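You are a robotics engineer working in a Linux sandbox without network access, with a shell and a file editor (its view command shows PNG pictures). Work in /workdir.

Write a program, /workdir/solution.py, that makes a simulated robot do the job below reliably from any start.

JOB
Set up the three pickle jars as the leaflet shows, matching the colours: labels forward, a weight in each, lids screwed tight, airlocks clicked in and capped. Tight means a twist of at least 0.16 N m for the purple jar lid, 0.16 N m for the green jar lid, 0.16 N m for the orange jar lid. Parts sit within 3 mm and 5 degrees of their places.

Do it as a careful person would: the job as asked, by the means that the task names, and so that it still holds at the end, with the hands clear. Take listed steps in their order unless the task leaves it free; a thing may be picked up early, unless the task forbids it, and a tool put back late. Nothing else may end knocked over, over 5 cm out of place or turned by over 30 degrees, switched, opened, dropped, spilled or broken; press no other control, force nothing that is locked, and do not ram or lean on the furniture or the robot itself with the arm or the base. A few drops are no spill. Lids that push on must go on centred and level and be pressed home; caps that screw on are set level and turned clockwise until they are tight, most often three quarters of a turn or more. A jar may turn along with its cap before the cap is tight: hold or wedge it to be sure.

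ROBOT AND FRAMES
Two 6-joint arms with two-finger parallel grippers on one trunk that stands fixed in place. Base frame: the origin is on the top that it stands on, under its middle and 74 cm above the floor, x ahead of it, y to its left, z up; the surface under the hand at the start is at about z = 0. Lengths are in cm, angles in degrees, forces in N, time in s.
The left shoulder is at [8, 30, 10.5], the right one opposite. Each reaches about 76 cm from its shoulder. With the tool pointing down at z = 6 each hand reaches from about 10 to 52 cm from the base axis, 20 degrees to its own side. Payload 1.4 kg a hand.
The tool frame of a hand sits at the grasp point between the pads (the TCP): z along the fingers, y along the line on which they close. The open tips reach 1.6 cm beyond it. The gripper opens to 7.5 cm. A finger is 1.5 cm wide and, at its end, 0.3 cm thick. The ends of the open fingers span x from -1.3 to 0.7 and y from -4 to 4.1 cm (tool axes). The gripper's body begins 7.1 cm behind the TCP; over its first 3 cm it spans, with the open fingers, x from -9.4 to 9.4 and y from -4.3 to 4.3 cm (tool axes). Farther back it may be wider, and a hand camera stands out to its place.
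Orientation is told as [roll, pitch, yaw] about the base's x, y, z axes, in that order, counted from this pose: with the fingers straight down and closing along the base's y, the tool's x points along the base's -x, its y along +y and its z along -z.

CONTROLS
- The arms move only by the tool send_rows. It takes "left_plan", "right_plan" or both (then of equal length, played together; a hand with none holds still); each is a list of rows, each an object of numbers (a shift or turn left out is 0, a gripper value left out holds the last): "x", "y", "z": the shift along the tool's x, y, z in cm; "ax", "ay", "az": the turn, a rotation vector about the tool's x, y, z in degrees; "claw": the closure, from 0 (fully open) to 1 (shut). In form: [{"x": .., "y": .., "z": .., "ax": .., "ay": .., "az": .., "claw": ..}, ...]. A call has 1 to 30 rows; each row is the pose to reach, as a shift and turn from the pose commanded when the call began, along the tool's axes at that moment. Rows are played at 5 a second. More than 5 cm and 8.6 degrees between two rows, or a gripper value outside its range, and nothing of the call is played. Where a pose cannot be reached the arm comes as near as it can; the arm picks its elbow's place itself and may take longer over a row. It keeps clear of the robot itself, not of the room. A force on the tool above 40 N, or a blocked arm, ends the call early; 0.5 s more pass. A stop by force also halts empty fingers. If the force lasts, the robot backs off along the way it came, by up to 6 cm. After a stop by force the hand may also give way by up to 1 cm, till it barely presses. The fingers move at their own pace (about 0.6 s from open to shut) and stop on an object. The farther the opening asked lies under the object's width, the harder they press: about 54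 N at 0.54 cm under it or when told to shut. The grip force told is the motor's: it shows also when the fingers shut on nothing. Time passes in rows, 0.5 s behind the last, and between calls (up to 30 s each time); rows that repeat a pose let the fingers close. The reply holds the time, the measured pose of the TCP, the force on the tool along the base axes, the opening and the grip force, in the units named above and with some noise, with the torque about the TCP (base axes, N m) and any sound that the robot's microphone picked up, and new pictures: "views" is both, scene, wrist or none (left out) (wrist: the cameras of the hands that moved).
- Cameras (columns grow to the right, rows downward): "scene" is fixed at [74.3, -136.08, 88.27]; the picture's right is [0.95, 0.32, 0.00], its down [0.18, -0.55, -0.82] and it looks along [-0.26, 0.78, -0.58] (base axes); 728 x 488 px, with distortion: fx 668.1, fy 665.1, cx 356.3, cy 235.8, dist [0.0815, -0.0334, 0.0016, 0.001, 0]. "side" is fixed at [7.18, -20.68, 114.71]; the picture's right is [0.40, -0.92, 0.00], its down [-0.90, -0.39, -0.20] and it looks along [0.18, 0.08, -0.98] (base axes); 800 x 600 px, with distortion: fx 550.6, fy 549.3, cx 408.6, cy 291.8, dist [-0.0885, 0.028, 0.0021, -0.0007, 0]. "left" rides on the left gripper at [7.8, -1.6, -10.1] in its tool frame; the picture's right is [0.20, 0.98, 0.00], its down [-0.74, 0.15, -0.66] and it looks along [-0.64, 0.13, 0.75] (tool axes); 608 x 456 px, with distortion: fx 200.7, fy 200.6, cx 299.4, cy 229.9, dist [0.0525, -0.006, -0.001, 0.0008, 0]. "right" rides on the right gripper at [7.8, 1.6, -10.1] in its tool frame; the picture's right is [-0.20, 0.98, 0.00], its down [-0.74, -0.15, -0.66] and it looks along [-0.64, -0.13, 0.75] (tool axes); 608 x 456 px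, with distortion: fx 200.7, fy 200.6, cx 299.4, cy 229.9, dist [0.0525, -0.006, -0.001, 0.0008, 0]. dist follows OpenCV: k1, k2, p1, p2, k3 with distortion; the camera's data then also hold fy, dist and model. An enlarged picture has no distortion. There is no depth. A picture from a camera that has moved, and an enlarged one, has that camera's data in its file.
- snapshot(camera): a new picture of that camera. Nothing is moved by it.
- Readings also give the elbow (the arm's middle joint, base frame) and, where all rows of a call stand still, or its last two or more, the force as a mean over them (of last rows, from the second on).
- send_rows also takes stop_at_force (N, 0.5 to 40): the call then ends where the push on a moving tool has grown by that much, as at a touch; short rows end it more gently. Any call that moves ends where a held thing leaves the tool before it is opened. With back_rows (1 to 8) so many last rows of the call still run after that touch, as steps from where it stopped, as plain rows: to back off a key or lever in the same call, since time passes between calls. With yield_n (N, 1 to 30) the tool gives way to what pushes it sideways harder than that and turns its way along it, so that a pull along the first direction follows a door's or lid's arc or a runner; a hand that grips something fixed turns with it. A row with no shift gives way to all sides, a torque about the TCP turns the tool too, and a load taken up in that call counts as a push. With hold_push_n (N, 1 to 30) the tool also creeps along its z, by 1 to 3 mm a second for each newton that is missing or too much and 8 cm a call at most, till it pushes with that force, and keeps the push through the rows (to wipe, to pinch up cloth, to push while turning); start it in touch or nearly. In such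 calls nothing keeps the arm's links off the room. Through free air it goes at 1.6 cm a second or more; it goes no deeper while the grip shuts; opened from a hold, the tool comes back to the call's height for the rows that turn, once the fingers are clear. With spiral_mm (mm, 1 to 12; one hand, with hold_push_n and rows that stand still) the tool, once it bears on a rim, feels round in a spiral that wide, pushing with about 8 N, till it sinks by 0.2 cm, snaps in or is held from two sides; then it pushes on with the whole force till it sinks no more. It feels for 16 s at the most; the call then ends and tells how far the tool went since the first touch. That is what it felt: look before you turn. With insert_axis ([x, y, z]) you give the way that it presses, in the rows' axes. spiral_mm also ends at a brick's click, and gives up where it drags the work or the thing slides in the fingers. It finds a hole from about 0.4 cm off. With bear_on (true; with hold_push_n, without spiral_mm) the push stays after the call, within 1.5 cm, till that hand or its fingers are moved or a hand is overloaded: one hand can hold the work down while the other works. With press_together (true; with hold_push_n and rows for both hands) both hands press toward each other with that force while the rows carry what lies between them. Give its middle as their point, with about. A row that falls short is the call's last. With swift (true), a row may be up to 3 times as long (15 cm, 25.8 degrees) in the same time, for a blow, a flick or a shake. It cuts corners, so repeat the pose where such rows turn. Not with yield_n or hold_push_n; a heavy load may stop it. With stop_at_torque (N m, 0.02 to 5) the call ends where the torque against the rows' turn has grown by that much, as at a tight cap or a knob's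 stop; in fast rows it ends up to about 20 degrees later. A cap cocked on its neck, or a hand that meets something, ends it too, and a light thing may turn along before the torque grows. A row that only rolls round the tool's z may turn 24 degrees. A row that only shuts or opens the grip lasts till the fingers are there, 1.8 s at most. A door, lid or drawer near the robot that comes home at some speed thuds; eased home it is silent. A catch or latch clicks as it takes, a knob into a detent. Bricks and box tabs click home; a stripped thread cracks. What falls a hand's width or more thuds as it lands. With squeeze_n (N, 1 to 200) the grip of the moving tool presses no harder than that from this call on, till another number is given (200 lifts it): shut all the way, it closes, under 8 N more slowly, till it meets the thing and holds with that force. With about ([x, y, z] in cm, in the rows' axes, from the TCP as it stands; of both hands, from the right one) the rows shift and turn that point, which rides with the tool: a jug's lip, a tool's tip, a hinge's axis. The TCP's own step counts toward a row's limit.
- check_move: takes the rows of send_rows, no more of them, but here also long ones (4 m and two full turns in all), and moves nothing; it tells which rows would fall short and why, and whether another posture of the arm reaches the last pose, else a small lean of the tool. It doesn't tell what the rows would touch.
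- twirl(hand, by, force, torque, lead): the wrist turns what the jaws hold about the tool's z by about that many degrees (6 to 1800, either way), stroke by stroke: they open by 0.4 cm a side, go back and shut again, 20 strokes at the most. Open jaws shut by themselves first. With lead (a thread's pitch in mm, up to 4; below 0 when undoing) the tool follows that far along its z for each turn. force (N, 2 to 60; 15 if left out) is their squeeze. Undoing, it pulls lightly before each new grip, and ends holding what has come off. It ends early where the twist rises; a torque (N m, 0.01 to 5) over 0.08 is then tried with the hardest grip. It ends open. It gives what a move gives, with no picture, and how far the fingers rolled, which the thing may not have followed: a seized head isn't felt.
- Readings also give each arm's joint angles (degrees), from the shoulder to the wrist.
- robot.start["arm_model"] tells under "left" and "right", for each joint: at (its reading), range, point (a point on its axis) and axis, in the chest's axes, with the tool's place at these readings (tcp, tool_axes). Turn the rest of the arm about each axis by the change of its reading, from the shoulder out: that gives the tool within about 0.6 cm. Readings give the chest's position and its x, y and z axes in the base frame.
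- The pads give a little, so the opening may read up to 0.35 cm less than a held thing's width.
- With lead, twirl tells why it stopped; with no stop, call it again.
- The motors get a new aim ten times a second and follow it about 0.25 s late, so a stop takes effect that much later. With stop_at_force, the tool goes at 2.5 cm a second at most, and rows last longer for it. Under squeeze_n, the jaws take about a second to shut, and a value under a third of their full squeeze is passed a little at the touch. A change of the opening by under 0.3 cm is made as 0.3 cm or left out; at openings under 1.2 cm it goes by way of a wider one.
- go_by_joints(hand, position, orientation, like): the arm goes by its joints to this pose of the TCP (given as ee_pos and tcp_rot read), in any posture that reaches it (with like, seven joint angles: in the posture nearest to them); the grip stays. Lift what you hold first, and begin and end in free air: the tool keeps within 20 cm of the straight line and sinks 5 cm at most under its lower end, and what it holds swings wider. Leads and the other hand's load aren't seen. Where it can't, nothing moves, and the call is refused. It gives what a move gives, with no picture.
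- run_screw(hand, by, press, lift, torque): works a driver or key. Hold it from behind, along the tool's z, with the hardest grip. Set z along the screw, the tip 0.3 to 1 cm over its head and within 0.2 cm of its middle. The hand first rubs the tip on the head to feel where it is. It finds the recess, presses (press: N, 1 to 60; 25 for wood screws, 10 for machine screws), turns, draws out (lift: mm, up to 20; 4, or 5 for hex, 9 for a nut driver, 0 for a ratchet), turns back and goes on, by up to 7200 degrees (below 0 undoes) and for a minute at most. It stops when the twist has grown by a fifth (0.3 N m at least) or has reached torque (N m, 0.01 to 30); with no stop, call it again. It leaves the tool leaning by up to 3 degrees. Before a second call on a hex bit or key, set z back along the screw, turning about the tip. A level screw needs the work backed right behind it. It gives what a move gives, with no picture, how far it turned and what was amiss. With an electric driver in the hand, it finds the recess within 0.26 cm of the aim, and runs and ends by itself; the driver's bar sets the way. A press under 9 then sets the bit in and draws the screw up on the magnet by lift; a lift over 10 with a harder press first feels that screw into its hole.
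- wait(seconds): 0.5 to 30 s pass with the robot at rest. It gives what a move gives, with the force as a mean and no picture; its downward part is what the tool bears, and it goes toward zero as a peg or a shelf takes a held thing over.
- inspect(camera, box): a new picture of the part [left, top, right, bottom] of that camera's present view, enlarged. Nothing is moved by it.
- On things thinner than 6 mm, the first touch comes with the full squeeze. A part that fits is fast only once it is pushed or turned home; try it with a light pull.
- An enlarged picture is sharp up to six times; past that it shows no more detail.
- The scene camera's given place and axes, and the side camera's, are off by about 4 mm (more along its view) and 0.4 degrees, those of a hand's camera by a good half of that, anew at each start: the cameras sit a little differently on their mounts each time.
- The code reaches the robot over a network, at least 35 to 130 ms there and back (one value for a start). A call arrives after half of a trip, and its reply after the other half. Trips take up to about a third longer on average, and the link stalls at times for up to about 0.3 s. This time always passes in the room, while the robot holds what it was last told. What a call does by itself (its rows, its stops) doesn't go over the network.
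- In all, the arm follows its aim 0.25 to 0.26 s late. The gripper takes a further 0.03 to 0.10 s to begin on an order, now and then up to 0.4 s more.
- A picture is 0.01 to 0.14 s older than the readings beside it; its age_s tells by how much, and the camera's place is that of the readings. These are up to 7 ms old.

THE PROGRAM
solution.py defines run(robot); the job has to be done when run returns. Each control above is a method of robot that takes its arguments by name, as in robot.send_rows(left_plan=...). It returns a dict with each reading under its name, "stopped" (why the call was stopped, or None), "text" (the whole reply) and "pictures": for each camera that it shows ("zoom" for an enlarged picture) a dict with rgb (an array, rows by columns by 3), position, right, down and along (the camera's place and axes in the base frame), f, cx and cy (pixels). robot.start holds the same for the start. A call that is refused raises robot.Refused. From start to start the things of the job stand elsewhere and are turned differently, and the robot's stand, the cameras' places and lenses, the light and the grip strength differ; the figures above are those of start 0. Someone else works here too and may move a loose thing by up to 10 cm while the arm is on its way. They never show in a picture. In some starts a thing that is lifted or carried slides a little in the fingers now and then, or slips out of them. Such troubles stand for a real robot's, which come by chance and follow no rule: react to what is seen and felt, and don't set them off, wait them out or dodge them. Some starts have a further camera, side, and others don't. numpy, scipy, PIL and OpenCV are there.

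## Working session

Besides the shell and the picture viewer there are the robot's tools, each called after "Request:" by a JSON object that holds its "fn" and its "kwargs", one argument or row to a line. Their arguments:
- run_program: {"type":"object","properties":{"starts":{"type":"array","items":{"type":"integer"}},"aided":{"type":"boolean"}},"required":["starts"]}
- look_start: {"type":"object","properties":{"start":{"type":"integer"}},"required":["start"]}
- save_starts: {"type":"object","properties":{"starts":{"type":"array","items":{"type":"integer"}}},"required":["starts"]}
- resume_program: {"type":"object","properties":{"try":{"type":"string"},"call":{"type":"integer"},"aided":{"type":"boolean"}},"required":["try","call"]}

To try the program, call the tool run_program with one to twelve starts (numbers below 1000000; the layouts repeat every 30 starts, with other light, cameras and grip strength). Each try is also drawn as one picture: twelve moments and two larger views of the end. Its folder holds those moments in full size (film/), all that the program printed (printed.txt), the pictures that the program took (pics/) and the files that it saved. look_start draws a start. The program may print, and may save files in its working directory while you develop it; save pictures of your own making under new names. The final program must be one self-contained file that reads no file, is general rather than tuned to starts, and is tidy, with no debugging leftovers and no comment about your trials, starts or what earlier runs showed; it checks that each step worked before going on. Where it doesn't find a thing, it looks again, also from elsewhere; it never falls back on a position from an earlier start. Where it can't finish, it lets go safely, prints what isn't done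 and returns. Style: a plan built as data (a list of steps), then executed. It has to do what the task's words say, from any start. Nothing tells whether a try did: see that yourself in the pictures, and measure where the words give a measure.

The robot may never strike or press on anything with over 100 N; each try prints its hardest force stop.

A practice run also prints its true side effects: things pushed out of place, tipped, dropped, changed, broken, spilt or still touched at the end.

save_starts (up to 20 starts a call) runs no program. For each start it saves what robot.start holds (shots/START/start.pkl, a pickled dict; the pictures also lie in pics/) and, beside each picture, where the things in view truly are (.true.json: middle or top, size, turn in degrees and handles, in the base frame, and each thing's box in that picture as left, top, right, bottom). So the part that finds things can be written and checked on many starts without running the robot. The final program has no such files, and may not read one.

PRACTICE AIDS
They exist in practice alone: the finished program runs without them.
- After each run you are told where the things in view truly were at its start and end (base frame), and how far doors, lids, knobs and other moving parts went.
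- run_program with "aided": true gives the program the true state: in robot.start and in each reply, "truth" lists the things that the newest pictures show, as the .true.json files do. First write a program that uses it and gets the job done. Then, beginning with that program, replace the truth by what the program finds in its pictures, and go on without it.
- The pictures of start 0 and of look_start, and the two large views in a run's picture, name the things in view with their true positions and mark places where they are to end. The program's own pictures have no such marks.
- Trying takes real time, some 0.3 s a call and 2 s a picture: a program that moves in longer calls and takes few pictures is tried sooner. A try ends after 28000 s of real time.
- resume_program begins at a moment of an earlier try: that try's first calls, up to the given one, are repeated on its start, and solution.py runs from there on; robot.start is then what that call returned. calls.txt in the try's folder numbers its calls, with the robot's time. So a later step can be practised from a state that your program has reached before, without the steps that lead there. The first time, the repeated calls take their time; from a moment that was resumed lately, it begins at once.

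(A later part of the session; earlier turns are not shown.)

Request:
{"fn": "run_program", "kwargs": {
  "starts": [200,201,202,203,204,205,206,207,208,209,210,211]
}}

```text
start 200: the program ran to its end; ended at 2002 s after 1255 calls; force stops 0; side effects: none; picture: runs/047_start200/film.png
truly, at the start (base frame, cm): jar of cabbage middle [18.5, -2.8, 4.7], turned 98.0 degrees; pickle weight middle [30.5, -30.7, 1.2], turned -124.0 degrees; airlock cap middle [81.3, -30.2, 0.8], turned -76.0 degrees; jar of beans middle [29.8, 26.2, 4.7], turned 149.0 degrees; pickle weight middle [30.2, -18.1, 1.2], turned -178.0 degrees; airlock cap middle [57.6, -39.9, 0.8], turned 152.0 degrees; jar of carrots middle [42.2, -31.9, 4.7], turned -61.0 degrees; pickle weight middle [33.7, -45.7, 1.2], turned 60.0 degrees; airlock cap middle [64.9, -20.9, 0.8], turned -179.0 degrees; purple jar lid middle [24.7, 15.0, 1.2], turned -179.0 degrees; purple airlock middle [55.3, -28.9, 1.5], turned -17.0 degrees; green jar lid middle [20.7, -20.3, 1.2], turned 75.0 degrees; green airlock middle [56.9, -58.8, 1.5], turned 21.0 degrees; orange jar lid middle [38.9, 3.3, 1.2], turned 48.0 degrees; orange airlock middle [47.9, -47.4, 1.5], turned -134.0 degrees; airlock stand middle [65.8, -33.9, 0.9], turned -45.0 degrees
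truly, at the end (base frame, cm): jar of cabbage middle [33.2, -9.2, 5.5], turned -46.0 degrees; pickle weight middle [40.2, -15.9, 8.4], turned -100.0 degrees; airlock cap middle [47.4, -23.4, 16.5], turned -77.0 degrees; jar of beans middle [40.3, -16.3, 5.5], turned -46.0 degrees; pickle weight middle [33.3, -9.1, 8.4], turned 156.0 degrees; airlock cap middle [40.3, -16.3, 16.5], turned -175.0 degrees; jar of carrots middle [47.3, -23.3, 5.5], turned -45.0 degrees; pickle weight middle [47.2, -23.4, 8.4], turned 96.0 degrees; airlock cap middle [33.2, -9.2, 16.5], turned -137.0 degrees; purple jar lid middle [33.2, -9.2, 10.0], turned 145.0 degrees; purple airlock middle [33.2, -9.2, 13.7], turned -71.0 degrees; green jar lid middle [40.3, -16.3, 10.0], turned 89.0 degrees; green airlock middle [40.3, -16.3, 13.7], turned 122.0 degrees; orange jar lid middle [47.3, -23.3, 10.0], turned -11.0 degrees; orange airlock middle [47.3, -23.3, 13.7], turned -170.0 degrees; airlock stand middle [63.9, -33.5, 0.9], turned -49.0 degrees
Trying anew, because the stand has slipped out of the fingers.
Trying anew, because the stand has slipped out of the fingers.
The three jars are set up.

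start 201: the program ran to its end; ended at 1934 s after 1198 calls; force stops 0; side effects: none; picture: runs/047_start201/film.png
truly, at the start (base frame, cm): jar of cabbage middle [22.5, 7.9, 4.7], turned -55.0 degrees; pickle weight middle [53.7, -51.7, 1.2], turned 11.0 degrees; airlock cap middle [67.8, -27.9, 0.8], turned 121.0 degrees; jar of beans middle [20.4, -11.7, 4.7], turned 139.0 degrees; pickle weight middle [61.6, -19.1, 1.2], turned 35.0 degrees; airlock cap middle [26.3, -33.2, 0.8], turned -25.0 degrees; jar of carrots middle [43.7, -8.5, 4.7], turned -148.0 degrees; pickle weight middle [55.0, -23.9, 1.2], turned 17.0 degrees; airlock cap middle [58.0, -66.9, 0.8], turned 11.0 degrees; purple jar lid middle [32.8, 0.6, 1.2], turned 167.0 degrees; purple airlock middle [51.5, -40.1, 1.5], turned -77.0 degrees; green jar lid middle [38.9, 14.9, 1.2], turned 147.0 degrees; green airlock middle [63.9, -58.6, 1.5], turned 2.0 degrees; orange jar lid middle [22.3, -23.9, 1.2], turned -167.0 degrees; orange airlock middle [40.6, -38.5, 1.5], turned 155.0 degrees
truly, at the end (base frame, cm): jar of cabbage middle [33.2, -16.2, 5.5], turned -46.0 degrees; pickle weight middle [47.3, -30.4, 8.4], turned 36.0 degrees; airlock cap middle [40.3, -23.3, 16.5], turned 130.0 degrees; jar of beans middle [40.3, -23.3, 5.5], turned -45.0 degrees; pickle weight middle [40.3, -23.3, 8.4], turned 30.0 degrees; airlock cap middle [47.4, -30.4, 16.5], turned -101.0 degrees; jar of carrots middle [47.3, -30.4, 5.5], turned -45.0 degrees; airlock cap middle [33.2, -16.2, 16.5], turned 77.0 degrees; purple jar lid middle [33.2, -16.2, 10.0], turned 141.0 degrees; purple airlock middle [33.2, -16.2, 13.7], turned 46.0 degrees; green jar lid middle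 [40.3, -23.3, 10.0], turned 112.0 degrees; green airlock middle [40.3, -23.3, 13.7], turned -118.0 degrees; orange jar lid middle [47.3, -30.4, 10.0], turned -142.0 degrees; orange airlock middle [47.3, -30.4, 13.7], turned 4.0 degrees; airlock stand middle [65.8, -41.0, 0.9], turned -45.0 degrees
Trying anew, because the cap has slipped out of the fingers.
The three jars are set up.

start 202: the program ran to its end; ended at 1726 s after 1081 calls; force stops 0; side effects: none; picture: runs/047_start202/film.png
truly, at the start (base frame, cm): jar of cabbage middle [14.2, -12.7, 4.7], turned 63.0 degrees; pickle weight middle [56.6, -19.9, 1.2], turned -35.0 degrees; airlock cap middle [47.5, -4.6, 0.8], turned 80.0 degrees; jar of beans middle [28.6, 16.7, 4.7], turned 95.0 degrees; pickle weight middle [26.5, -33.4, 1.2], turned -110.0 degrees; airlock cap middle [65.3, -49.8, 0.8], turned 100.0 degrees; jar of carrots middle [30.0, 3.7, 4.7], turned 140.0 degrees; pickle weight middle [70.5, -25.2, 1.2], turned 129.0 degrees; airlock cap middle [55.8, -50.5, 0.8], turned 150.0 degrees; purple jar lid middle [25.0, -23.5, 1.2], turned -78.0 degrees; purple airlock middle [66.5, -21.0, 1.5], turned -78.0 degrees; green jar lid middle [19.0, 1.8, 1.2], turned 155.0 degrees; green airlock middle [51.0, -33.4, 1.5], turned 106.0 degrees; orange jar lid middle [41.1, 1.9, 1.2], turned -62.0 degrees; orange airlock middle [57.3, -12.5, 1.5], turned 43.0 degrees; airlock stand middle [65.8, -33.9, 0.9], turned -45.0 degrees
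truly, at the end (base frame, cm): jar of cabbage middle [33.2, -9.2, 5.5], turned -44.0 degrees; pickle weight middle [40.4, -16.2, 8.4], turned 30.0 degrees; airlock cap middle [47.3, -23.4, 16.5], turned 95.0 degrees; jar of beans middle [40.3, -16.3, 5.5], turned -46.0 degrees; pickle weight middle [47.4, -23.3, 8.4], turned -84.0 degrees; airlock cap middle [33.2, -9.2, 16.5], turned 156.0 degrees; jar of carrots middle [47.3, -23.3, 5.5], turned -45.0 degrees; pickle weight middle [33.2, -9.4, 8.4], turned -177.0 degrees; airlock cap middle [40.3, -16.3, 16.5], turned -166.0 degrees; purple jar lid middle [33.2, -9.2, 10.0], turned -53.0 degrees; purple airlock middle [33.2, -9.2, 13.7], turned -34.0 degrees; green jar lid middle [40.3, -16.3, 10.0], turned 109.0 degrees; green airlock middle [40.3, -16.3, 13.7], turned -152.0 degrees; orange jar lid middle [47.3, -23.3, 10.0], turned -61.0 degrees; orange airlock middle [47.3, -23.3, 13.7], turned -170.0 degrees; airlock stand middle [65.8, -33.9, 0.9], turned -45.0 degrees
Trying anew, because the purple airlock is no longer where it was.
Trying anew, because the weight cannot be made out from this side.
Trying anew, because the weight cannot be made out from this side.
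The three jars are set up.

start 203: the program ran to its end; ended at 1697 s after 1070 calls; force stops 0; side effects: none; picture: runs/047_start203/film.png
truly, at the start (base frame, cm): jar of cabbage middle [21.0, -16.1, 4.7], turned -154.0 degrees; pickle weight middle [77.8, -23.3, 1.2], turned -175.0 degrees; airlock cap middle [37.7, -55.5, 0.8], turned 102.0 degrees; jar of beans middle [12.7, -10.7, 4.7], turned 69.0 degrees; pickle weight middle [35.3, -28.8, 1.2], turned 75.0 degrees; airlock cap middle [54.7, -33.1, 0.8], turned 90.0 degrees; jar of carrots middle [42.3, -2.2, 4.7], turned 49.0 degrees; pickle weight middle [54.0, -41.9, 1.2], turned -154.0 degrees; airlock cap middle [43.1, -51.0, 0.8], turned 107.0 degrees; purple jar lid middle [15.9, 3.5, 1.2], turned 42.0 degrees; purple airlock middle [55.6, -20.6, 1.5], turned -77.0 degrees; green jar lid middle [14.9, 22.2, 1.2], turned 24.0 degrees; green airlock middle [42.3, -38.2, 1.5], turned 98.0 degrees; orange jar lid middle [20.5, 12.2, 1.2], turned -49.0 degrees; orange airlock middle [59.4, -57.1, 1.5], turned -108.0 degrees; leaflet middle [64.3, 11.3, 13.3], turned -43.0 degrees
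truly, at the end (base frame, cm): jar of cabbage middle [33.3, -9.2, 5.5], turned -45.0 degrees; pickle weight middle [47.5, -23.2, 8.4], turned -151.0 degrees; airlock cap middle [33.3, -9.2, 16.5], turned -178.0 degrees; jar of beans middle [40.3, -16.3, 5.5], turned -44.0 degrees; airlock cap middle [47.3, -23.3, 16.5], turned 95.0 degrees; jar of carrots middle [47.3, -23.3, 5.5], turned -46.0 degrees; pickle weight middle [40.3, -16.2, 8.4], turned -118.0 degrees; airlock cap middle [40.3, -16.2, 16.5], turned 165.0 degrees; purple jar lid middle [33.3, -9.2, 10.0], turned -3.0 degrees; purple airlock middle [33.3, -9.2, 13.7], turned 152.0 degrees; green jar lid middle [40.3, -16.3, 10.0], turned -79.0 degrees; green airlock middle [40.3, -16.3, 13.7], turned -127.0 degrees; orange jar lid middle [47.3, -23.3, 10.0], turned -103.0 degrees; orange airlock middle [47.3, -23.3, 13.7], turned 157.0 degrees; airlock stand middle [65.8, -33.9, 0.9], turned -45.0 degrees
Trying anew, because the cap does not sit right.
The three jars are set up.

start 204: the program ran to its end; ended at 1531 s after 975 calls; force stops 0; side effects: none; picture: runs/047_start204/film.png
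truly, at the start (base frame, cm): jar of cabbage middle [28.5, -30.8, 4.7], turned 18.0 degrees; pickle weight middle [57.2, -37.1, 1.2], turned -65.0 degrees; airlock cap middle [49.2, 0.0, 0.8], turned 111.0 degrees; jar of beans middle [29.5, 6.9, 4.7], turned -160.0 degrees; pickle weight middle [39.3, -30.2, 1.2], turned 138.0 degrees; airlock cap middle [38.2, -37.9, 0.8], turned -154.0 degrees; jar of carrots middle [32.1, -21.0, 4.7], turned -150.0 degrees; pickle weight middle [47.8, -38.8, 1.2], turned 46.0 degrees; airlock cap middle [72.0, -51.8, 0.8], turned 31.0 degrees; purple jar lid middle [41.8, 3.9, 1.2], turned 32.0 degrees; purple airlock middle [48.2, -50.7, 1.5], turned 170.0 degrees; green jar lid middle [11.6, -1.2, 1.2], turned 124.0 degrees; green airlock middle [64.7, -17.4, 1.5], turned 163.0 degrees; orange jar lid middle [44.1, 19.4, 1.2], turned 158.0 degrees; orange airlock middle [57.3, -22.1, 1.5], turned 156.0 degrees; airlock stand middle [69.3, -37.5, 0.9], turned -45.0 degrees
truly, at the end (base frame, cm): jar of cabbage middle [36.8, -12.7, 5.5], turned -44.0 degrees; pickle weight middle [36.9, -12.7, 8.4], turned -29.0 degrees; airlock cap middle [36.8, -12.7, 16.5], turned 106.0 degrees; jar of beans middle [43.8, -19.8, 5.5], turned -45.0 degrees; pickle weight middle [50.8, -26.8, 8.4], turned 141.0 degrees; airlock cap middle [50.9, -26.8, 16.5], turned -129.0 degrees; jar of carrots middle [50.9, -26.8, 5.5], turned -45.0 degrees; pickle weight middle [43.8, -19.8, 8.4], turned 72.0 degrees; airlock cap middle [43.8, -19.8, 16.5], turned 60.0 degrees; purple jar lid middle [36.8, -12.7, 10.0], turned 17.0 degrees; purple airlock middle [36.8, -12.7, 13.7], turned 155.0 degrees; green jar lid middle [43.8, -19.8, 10.0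], turned 59.0 degrees; green airlock middle [43.8, -19.8, 13.7], turned 135.0 degrees; orange jar lid middle [50.9, -26.8, 10.0], turned 141.0 degrees; orange airlock middle [50.9, -26.8, 13.7], turned -105.0 degrees
Trying anew, because the orange lid is no longer where it was.
The three jars are set up.

start 205: the program ran to its end; ended at 2087 s after 1324 calls; force stops 0; side effects: none; picture: runs/047_start205/film.png
truly, at the start (base frame, cm): jar of cabbage middle [15.8, 6.4, 4.7], turned 126.0 degrees; pickle weight middle [51.7, -51.6, 1.2], turned -24.0 degrees; airlock cap middle [39.5, -32.7, 0.8], turned -18.0 degrees; jar of beans middle [36.5, 21.5, 4.7], turned -110.0 degrees; pickle weight middle [27.2, -30.4, 1.2], turned 123.0 degrees; airlock cap middle [51.0, -35.0, 0.8], turned 151.0 degrees; jar of carrots middle [46.5, -5.6, 4.7], turned -29.0 degrees; pickle weight middle [79.0, -30.1, 1.2], turned 57.0 degrees; airlock cap middle [73.4, -46.5, 0.8], turned -115.0 degrees; purple jar lid middle [33.0, -22.0, 1.2], turned 144.0 degrees; purple airlock middle [57.7, -17.8, 1.5], turned 176.0 degrees; green jar lid middle [18.0, -26.0, 1.2], turned -6.0 degrees; green airlock middle [48.2, -21.6, 4.2], turned 9.0 degrees; orange jar lid middle [28.7, 8.4, 1.2], turned -42.0 degrees; orange airlock middle [63.6, -47.2, 1.5], turned 94.0 degrees; airlock stand middle [65.8, -33.9, 0.9], turned -45.0 degrees
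truly, at the end (base frame, cm): jar of cabbage middle [33.2, -9.2, 5.5], turned -45.0 degrees; pickle weight middle [40.4, -16.3, 8.4], turned 21.0 degrees; airlock cap middle [40.4, -16.2, 16.5], turned 16.0 degrees; jar of beans middle [40.3, -16.2, 5.5], turned -45.0 degrees; pickle weight middle [33.1, -9.3, 8.4], turned 167.0 degrees; airlock cap middle [47.5, -23.4, 16.5], turned 166.0 degrees; jar of carrots middle [47.4, -23.4, 5.5], turned -45.0 degrees; pickle weight middle [47.5, -23.3, 8.4], turned 40.0 degrees; airlock cap middle [33.2, -9.2, 16.5], turned -62.0 degrees; purple jar lid middle [33.2, -9.2, 10.0], turned -98.0 degrees; purple airlock middle [33.2, -9.2, 13.7], turned 85.0 degrees; green jar lid middle [40.3, -16.2, 10.0], turned 32.0 degrees; green airlock middle [40.3, -16.2, 13.7], turned -18.0 degrees; orange jar lid middle [47.4, -23.4, 10.0], turned -99.0 degrees; orange airlock middle [47.4, -23.4, 13.7], turned -155.0 degrees; airlock stand middle [65.8, -33.9, 0.9], turned -45.0 degrees
Trying anew, because the right hand is held back.
The three jars are set up.

start 206: the program ran to its end; ended at 1400 s after 891 calls; force stops 0; side effects: none; picture: runs/047_start206/film.png
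truly, at the start (base frame, cm): jar of cabbage middle [18.9, -19.9, 4.7], turned -175.0 degrees; pickle weight middle [16.1, -50.4, 1.2], turned -57.0 degrees; airlock cap middle [21.3, -32.5, 0.8], turned 121.0 degrees; jar of beans middle [44.3, 22.9, 4.7], turned 11.0 degrees; pickle weight middle [45.4, -32.6, 1.2], turned -162.0 degrees; airlock cap middle [49.7, -65.0, 0.8], turned -126.0 degrees; jar of carrots middle [17.5, -5.6, 4.7], turned 58.0 degrees; pickle weight middle [18.2, -40.9, 1.2], turned 87.0 degrees; airlock cap middle [50.1, -52.8, 0.8], turned 11.0 degrees; purple jar lid middle [45.2, -13.3, 1.2], turned 48.0 degrees; purple airlock middle [30.0, -49.2, 1.5], turned -18.0 degrees; green jar lid middle [39.1, 5.9, 1.2], turned -176.0 degrees; green airlock middle [14.8, -68.9, 1.5], turned 73.0 degrees; orange jar lid middle [27.5, 4.6, 1.2], turned -119.0 degrees; orange airlock middle [25.7, -71.3, 1.5], turned 106.0 degrees; airlock stand middle [37.5, -55.5, 0.9], turned -90.0 degrees
truly, at the end (base frame, cm): jar of cabbage middle [32.0, -15.0, 5.5], turned -90.0 degrees; pickle weight middle [32.0, -15.1, 8.4], turned 33.0 degrees; airlock cap middle [31.9, -24.9, 16.5], turned 51.0 degrees; jar of beans middle [31.9, -24.9, 5.5], turned -90.0 degrees; pickle weight middle [32.0, -34.9, 8.4], turned -123.0 degrees; airlock cap middle [31.9, -34.9, 16.5], turned -96.0 degrees; jar of carrots middle [31.9, -34.9, 5.5], turned -90.0 degrees; pickle weight middle [31.9, -24.9, 8.4], turned 57.0 degrees; airlock cap middle [31.9, -15.0, 16.5], turned 70.0 degrees; purple jar lid middle [32.0, -15.0, 10.0], turned 29.0 degrees; purple airlock middle [32.0, -15.0, 13.7], turned 175.0 degrees; green jar lid middle [31.9, -24.9, 10.0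], turned 144.0 degrees; green airlock middle [31.9, -24.9, 13.7], turned 137.0 degrees; orange jar lid middle [31.9, -34.9, 10.0], turned 171.0 degrees; orange airlock middle [31.9, -34.9, 13.7], turned -140.0 degrees; airlock stand middle [37.5, -55.5, 0.9], turned -90.0 degrees
The three jars are set up.

start 207: the program ran to its end; ended at 1537 s after 958 calls; force stops 0; side effects: none; picture: runs/047_start207/film.png
truly, at the start (base frame, cm): jar of cabbage middle [12.5, -16.4, 4.7], turned 93.0 degrees; pickle weight middle [52.6, -29.6, 1.2], turned 51.0 degrees; airlock cap middle [24.4, -51.3, 0.8], turned -128.0 degrees; jar of beans middle [23.8, 0.2, 4.7], turned -26.0 degrees; pickle weight middle [9.0, -63.2, 1.2], turned 157.0 degrees; airlock cap middle [19.3, -41.2, 0.8], turned -163.0 degrees; jar of carrots middle [10.0, -3.1, 4.7], turned -123.0 degrees; pickle weight middle [51.1, -46.5, 1.2], turned 66.0 degrees; airlock cap middle [27.2, -68.4, 0.8], turned -149.0 degrees; purple jar lid middle [45.4, 1.6, 1.2], turned 2.0 degrees; purple airlock middle [31.9, -50.6, 1.5], turned 105.0 degrees; green jar lid middle [58.5, 2.3, 1.2], turned -20.0 degrees; green airlock middle [44.3, -54.9, 1.5], turned -91.0 degrees; orange jar lid middle [48.1, -14.5, 1.2], turned 0.0 degrees; orange airlock middle [50.0, -38.8, 1.5], turned 171.0 degrees; airlock stand middle [37.5, -55.5, 0.9], turned -90.0 degrees
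truly, at the end (base frame, cm): jar of cabbage middle [32.0, -15.0, 5.5], turned -88.0 degrees; airlock cap middle [32.0, -15.0, 16.5], turned -48.0 degrees; jar of beans middle [31.9, -24.9, 5.5], turned -90.0 degrees; airlock cap middle [31.9, -25.0, 16.5], turned -172.0 degrees; jar of carrots middle [32.0, -35.0, 5.5], turned -91.0 degrees; airlock cap middle [32.0, -34.9, 16.5], turned -98.0 degrees; purple jar lid middle [32.0, -15.0, 10.0], turned -5.0 degrees; purple airlock middle [32.0, -15.0, 13.7], turned 161.0 degrees; green jar lid middle [31.9, -24.9, 10.0], turned -40.0 degrees; green airlock middle [31.9, -24.9, 13.7], turned 133.0 degrees; orange jar lid middle [32.0, -35.0, 10.0], turned -40.0 degrees; orange airlock middle [32.0, -35.0, 13.7], turned -126.0 degrees; airlock stand middle [37.5, -55.5, 0.9], turned -90.0 degrees; leaflet middle [68.0, -32.9, 13.3], turned -87.0 degrees
The three jars are set up.

start 208: the program ran to its end; ended at 1914 s after 1232 calls; force stops 0; side effects: none; picture: runs/047_start208/film.png
truly, at the start (base frame, cm): jar of cabbage middle [31.8, 6.5, 4.7], turned 114.0 degrees; pickle weight middle [38.0, -27.9, 1.2], turned 157.0 degrees; airlock cap middle [55.1, -50.6, 0.8], turned 107.0 degrees; jar of beans middle [37.9, 1.0, 4.7], turned -142.0 degrees; pickle weight middle [45.3, -41.4, 1.2], turned 35.0 degrees; airlock cap middle [52.6, -18.1, 0.8], turned 69.0 degrees; jar of carrots middle [16.5, -17.5, 4.7], turned -177.0 degrees; pickle weight middle [34.8, -39.2, 1.2], turned 34.0 degrees; airlock cap middle [56.7, -12.5, 0.8], turned -33.0 degrees; purple jar lid middle [27.0, 23.7, 1.2], turned 9.0 degrees; purple airlock middle [63.5, -19.0, 1.5], turned 179.0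 degrees; green jar lid middle [16.7, -3.2, 1.2], turned -91.0 degrees; green airlock middle [78.2, -43.9, 1.5], turned -29.0 degrees; orange jar lid middle [28.0, -23.6, 1.2], turned -111.0 degrees; orange airlock middle [45.7, -10.2, 1.5], turned -18.0 degrees; airlock stand middle [65.8, -33.9, 0.9], turned -45.0 degrees
truly, at the end (base frame, cm): jar of cabbage middle [33.1, -9.2, 5.5], turned -45.0 degrees; pickle weight middle [33.2, -9.2, 8.4], turned -178.0 degrees; airlock cap middle [47.4, -23.4, 16.5], turned 132.0 degrees; jar of beans middle [40.3, -16.3, 5.5], turned -45.0 degrees; pickle weight middle [40.3, -16.3, 8.4], turned 79.0 degrees; airlock cap middle [33.1, -9.2, 16.5], turned 24.0 degrees; jar of carrots middle [47.4, -23.3, 5.5], turned -43.0 degrees; pickle weight middle [47.4, -23.3, 8.4], turned 61.0 degrees; airlock cap middle [40.3, -16.3, 16.5], turned -8.0 degrees; purple jar lid middle [33.1, -9.2, 10.0], turned -34.0 degrees; purple airlock middle [33.1, -9.2, 13.7], turned 148.0 degrees; green jar lid middle [40.3, -16.3, 10.0], turned -133.0 degrees; green airlock middle [40.3, -16.3, 13.7], turned 159.0 degrees; orange jar lid middle [47.4, -23.3, 10.0], turned -114.0 degrees; orange airlock middle [47.4, -23.3, 13.7], turned -171.0 degrees; leaflet middle [58.1, 14.6, 13.3], turned -35.0 degrees
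The three jars are set up.

start 209: the program ran to its end; ended at 2010 s after 1246 calls; force stops 0; side effects: none; picture: runs/047_start209/film.png
truly, at the start (base frame, cm): jar of cabbage middle [9.1, 5.5, 4.7], turned 56.0 degrees; pickle weight middle [66.6, -30.1, 1.2], turned -69.0 degrees; airlock cap middle [53.4, -17.4, 0.8], turned -110.0 degrees; jar of beans middle [21.2, -24.9, 4.7], turned -57.0 degrees; pickle weight middle [59.9, -21.9, 1.2], turned -52.0 degrees; airlock cap middle [48.5, -60.9, 0.8], turned -86.0 degrees; jar of carrots middle [17.8, -15.5, 4.7], turned 166.0 degrees; pickle weight middle [48.5, -40.4, 1.2], turned 95.0 degrees; airlock cap middle [30.4, -31.9, 0.8], turned 107.0 degrees; purple jar lid middle [44.5, -10.1, 1.2], turned -126.0 degrees; purple airlock middle [55.4, -41.5, 1.5], turned -20.0 degrees; green jar lid middle [21.7, 11.7, 1.2], turned -177.0 degrees; green airlock middle [39.0, -38.2, 1.5], turned 6.0 degrees; orange jar lid middle [27.4, 1.1, 1.2], turned -160.0 degrees; orange airlock middle [47.8, -52.0, 1.5], turned 44.0 degrees; leaflet middle [57.4, 2.2, 13.3], turned -46.0 degrees
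truly, at the end (base frame, cm): jar of cabbage middle [29.7, -12.7, 5.5], turned -45.0 degrees; pickle weight middle [29.7, -12.6, 8.4], turned -33.0 degrees; airlock cap middle [36.8, -19.8, 16.5], turned -85.0 degrees; jar of beans middle [36.8, -19.8, 5.5], turned -44.0 degrees; pickle weight middle [36.7, -19.9, 8.4], turned -36.0 degrees; airlock cap middle [29.7, -12.7, 16.5], turned -11.0 degrees; jar of carrots middle [43.8, -26.8, 5.5], turned -46.0 degrees; pickle weight middle [43.8, -26.9, 8.4], turned 119.0 degrees; airlock cap middle [43.9, -26.8, 16.5], turned 122.0 degrees; purple jar lid middle [29.7, -12.7, 10.0], turned 30.0 degrees; purple airlock middle [29.7, -12.7, 13.7], turned -73.0 degrees; green jar lid middle [36.8, -19.8, 10.0], turned 128.0 degrees; green airlock middle [36.8, -19.8, 13.7], turned -129.0 degrees; orange jar lid middle [43.8, -26.8, 10.0], turned 153.0 degrees; orange airlock middle [43.8, -26.8, 13.7], turned -111.0 degrees; airlock stand middle [62.2, -37.5, 0.9], turned -45.0 degrees
Trying anew, because the orange airlock is no longer where it was.
The three jars are set up.

start 210: the program ran to its end; ended at 1777 s after 1129 calls; force stops 0; side effects: none; picture: runs/047_start210/film.png
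truly, at the start (base frame, cm): jar of cabbage middle [8.0, 10.7, 4.7], turned 140.0 degrees; pickle weight middle [53.6, -46.8, 1.2], turned 169.0 degrees; airlock cap middle [63.4, -26.2, 0.8], turned 118.0 degrees; jar of beans middle [15.3, -13.6, 4.7], turned 51.0 degrees; pickle weight middle [38.0, -55.8, 1.2], turned -143.0 degrees; airlock cap middle [41.7, -39.0, 0.8], turned -31.0 degrees; jar of carrots middle [27.1, -27.2, 4.7], turned -179.0 degrees; pickle weight middle [63.5, -63.9, 1.2], turned 16.0 degrees; airlock cap middle [32.8, -49.0, 0.8], turned 42.0 degrees; purple jar lid middle [39.6, -5.2, 1.2], turned -95.0 degrees; purple airlock middle [70.7, -60.4, 1.5], turned -75.0 degrees; green jar lid middle [7.3, -6.1, 1.2], turned -118.0 degrees; green airlock middle [53.1, -20.4, 1.5], turned -85.0 degrees; orange jar lid middle [26.4, -3.7, 1.2], turned -146.0 degrees; orange airlock middle [76.5, -48.5, 1.5], turned -142.0 degrees; leaflet middle [67.4, -5.4, 13.3], turned -55.0 degrees
truly, at the end (base frame, cm): jar of cabbage middle [33.2, -16.3, 5.5], turned -47.0 degrees; pickle weight middle [40.2, -23.3, 8.4], turned -166.0 degrees; airlock cap middle [33.2, -16.2, 16.5], turned 152.0 degrees; jar of beans middle [40.3, -23.3, 5.5], turned -45.0 degrees; pickle weight middle [47.4, -30.4, 8.4], turned -107.0 degrees; airlock cap middle [40.2, -23.3, 16.5], turned -6.0 degrees; jar of carrots middle [47.4, -30.4, 5.5], turned -44.0 degrees; airlock cap middle [47.3, -30.4, 16.5], turned 77.0 degrees; purple jar lid middle [33.2, -16.3, 10.0], turned -101.0 degrees; purple airlock middle [33.2, -16.3, 13.7], turned 105.0 degrees; green jar lid middle [40.3, -23.3, 10.0], turned 127.0 degrees; green airlock middle [40.3, -23.3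, 13.7], turned -115.0 degrees; orange jar lid middle [47.4, -30.4, 10.0], turned 160.0 degrees; orange airlock middle [47.4, -30.4, 13.7], turned 57.0 degrees; airlock stand middle [66.1, -41.1, 0.9], turned -45.0 degrees
Trying anew, because the green jar is no longer where it was.
The three jars are set up.

start 211: the program ran to its end; ended at 1677 s after 1067 calls; force stops 0; side effects: none; picture: runs/047_start211/film.png
truly, at the start (base frame, cm): jar of cabbage middle [16.8, 5.3, 4.7], turned 135.0 degrees; pickle weight middle [69.6, -25.0, 1.2], turned -158.0 degrees; airlock cap middle [27.3, -21.3, 0.8], turned -135.0 degrees; jar of beans middle [21.2, -14.5, 4.7], turned -109.0 degrees; pickle weight middle [74.1, -54.5, 1.2], turned 168.0 degrees; airlock cap middle [32.6, -26.4, 0.8], turned -20.0 degrees; jar of carrots middle [46.1, -1.7, 4.7], turned 127.0 degrees; pickle weight middle [47.6, -44.0, 1.2], turned 131.0 degrees; airlock cap middle [39.1, -36.3, 0.8], turned 177.0 degrees; purple jar lid middle [36.4, 6.4, 1.2], turned 107.0 degrees; purple airlock middle [59.5, -10.4, 1.5], turned 30.0 degrees; green jar lid middle [17.9, 29.7, 1.2], turned 41.0 degrees; green airlock middle [59.8, -57.2, 1.5], turned -40.0 degrees; orange jar lid middle [33.1, 17.9, 1.2], turned -145.0 degrees; orange airlock middle [60.5, -47.5, 1.5], turned 144.0 degrees; airlock stand middle [65.8, -33.9, 0.9], turned -45.0 degrees
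truly, at the end (base frame, cm): jar of cabbage middle [33.2, -9.2, 5.5], turned -45.0 degrees; pickle weight middle [33.1, -9.1, 8.4], turned -112.0 degrees; airlock cap middle [33.2, -9.2, 16.5], turned -120.0 degrees; jar of beans middle [40.2, -16.3, 5.5], turned -45.0 degrees; pickle weight middle [40.3, -16.3, 8.4], turned -159.0 degrees; airlock cap middle [40.2, -16.2, 16.5], turned 5.0 degrees; jar of carrots middle [47.4, -23.3, 5.5], turned -45.0 degrees; pickle weight middle [47.4, -23.4, 8.4], turned 155.0 degrees; airlock cap middle [47.4, -23.4, 16.5], turned -168.0 degrees; purple jar lid middle [33.2, -9.2, 10.0], turned 93.0 degrees; purple airlock middle [33.2, -9.2, 13.7], turned 117.0 degrees; green jar lid middle [40.2, -16.3, 10.0], turned -94.0 degrees; green airlock middle [40.2, -16.3, 13.7], turned 118.0 degrees; orange jar lid middle [47.4, -23.3, 10.0], turned 161.0 degrees; orange airlock middle [47.4, -23.3, 13.7], turned -108.0 degrees; airlock stand middle [65.8, -33.9, 0.9], turned -45.0 degrees
The three jars are set up.
```

```bash
cd /workdir; ls runs/047_start207 runs/047_start207/film; ls runs/047_start207/pics | wc -l; ls runs/047_start207/pics | tail -8; cat dev/picl.py dev/pv.py dev/mont.py
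```

```text
runs/047_start207:
calls.txt
film
film.png
pics
printed.txt
solution.py

runs/047_start207/film:
00_0s.png
01_37s.png
02_94s.png
03_186s.png
04_277s.png
05_409s.png
06_645s.png
07_760s.png
08_898s.png
09_1110s.png
10_1316s.png
11_1537s.png
612
992_zoom.json
992_zoom.png
993_right.json
993_right.png
994_zoom.json
994_zoom.png
995_zoom.json
995_zoom.png
"""List the pictures of a plain run with the tool pose that they imply."""
import sys,glob,json,os,numpy as np
run=sys.argv[1]; a,b=int(sys.argv[2]),int(sys.argv[3])
calls=[l.split() for l in open(f'/workdir/runs/{run}/calls.txt')]
shots=[c for c in calls if c[3] in('snapshot','inspect')]
fs=sorted(glob.glob(f'/workdir/runs/{run}/pics/*.json'),key=lambda f:(int(os.path.basename(f).split('_')[0]),f))
fs=[f for f in fs if not os.path.basename(f).startswith('000')]
print(len(shots),len(fs))
for c,f in zip(shots,fs):
    if a<=int(c[0])<=b:
        j=json.load(open(f)); p=np.array(j['position']); al=np.array(j['along'])
        print(c[0],c[1],os.path.basename(f)[:-5],p.round(1),al.round(2),'f %.0f'%j['f'])
"""Views from a plain run's pictures."""
import json,numpy as np
from PIL import Image
import jars
from jars import *
def pview(run,name,whole=None):
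    j=json.load(open(f'/workdir/runs/{run}/pics/{name}.json')); j['rgb']=np.array(Image.open(f'/workdir/runs/{run}/pics/{name}.png').convert('RGB'))
    bal=white_balance(np.array(Image.open(f'/workdir/runs/{run}/pics/000_{whole or "right"}.png').convert('RGB')))
    return View(j,camera_pose(j),bal)
import sys
from PIL import Image, ImageDraw
def mont(files,out,cols=3,w=600):
    ims=[Image.open(f).convert('RGB') for f in files]
    h=max(int(i.height*w/i.width) for i in ims)
    rows=(len(ims)+cols-1)//cols
    W=Image.new('RGB',(cols*w,rows*h))
    for j,(i,f) in enumerate(zip(ims,files)):
        i=i.resize((w,int(i.height*w/i.width)),Image.LANCZOS)
        ImageDraw.Draw(i).text((3,3),f.split('/')[-1],fill=(255,255,0))
        W.paste(i,((j%cols)*w,(j//cols)*h))
    W.save(out)
if __name__=='__main__': mont(sys.argv[4:],sys.argv[1],int(sys.argv[2]),int(sys.argv[3]))
```

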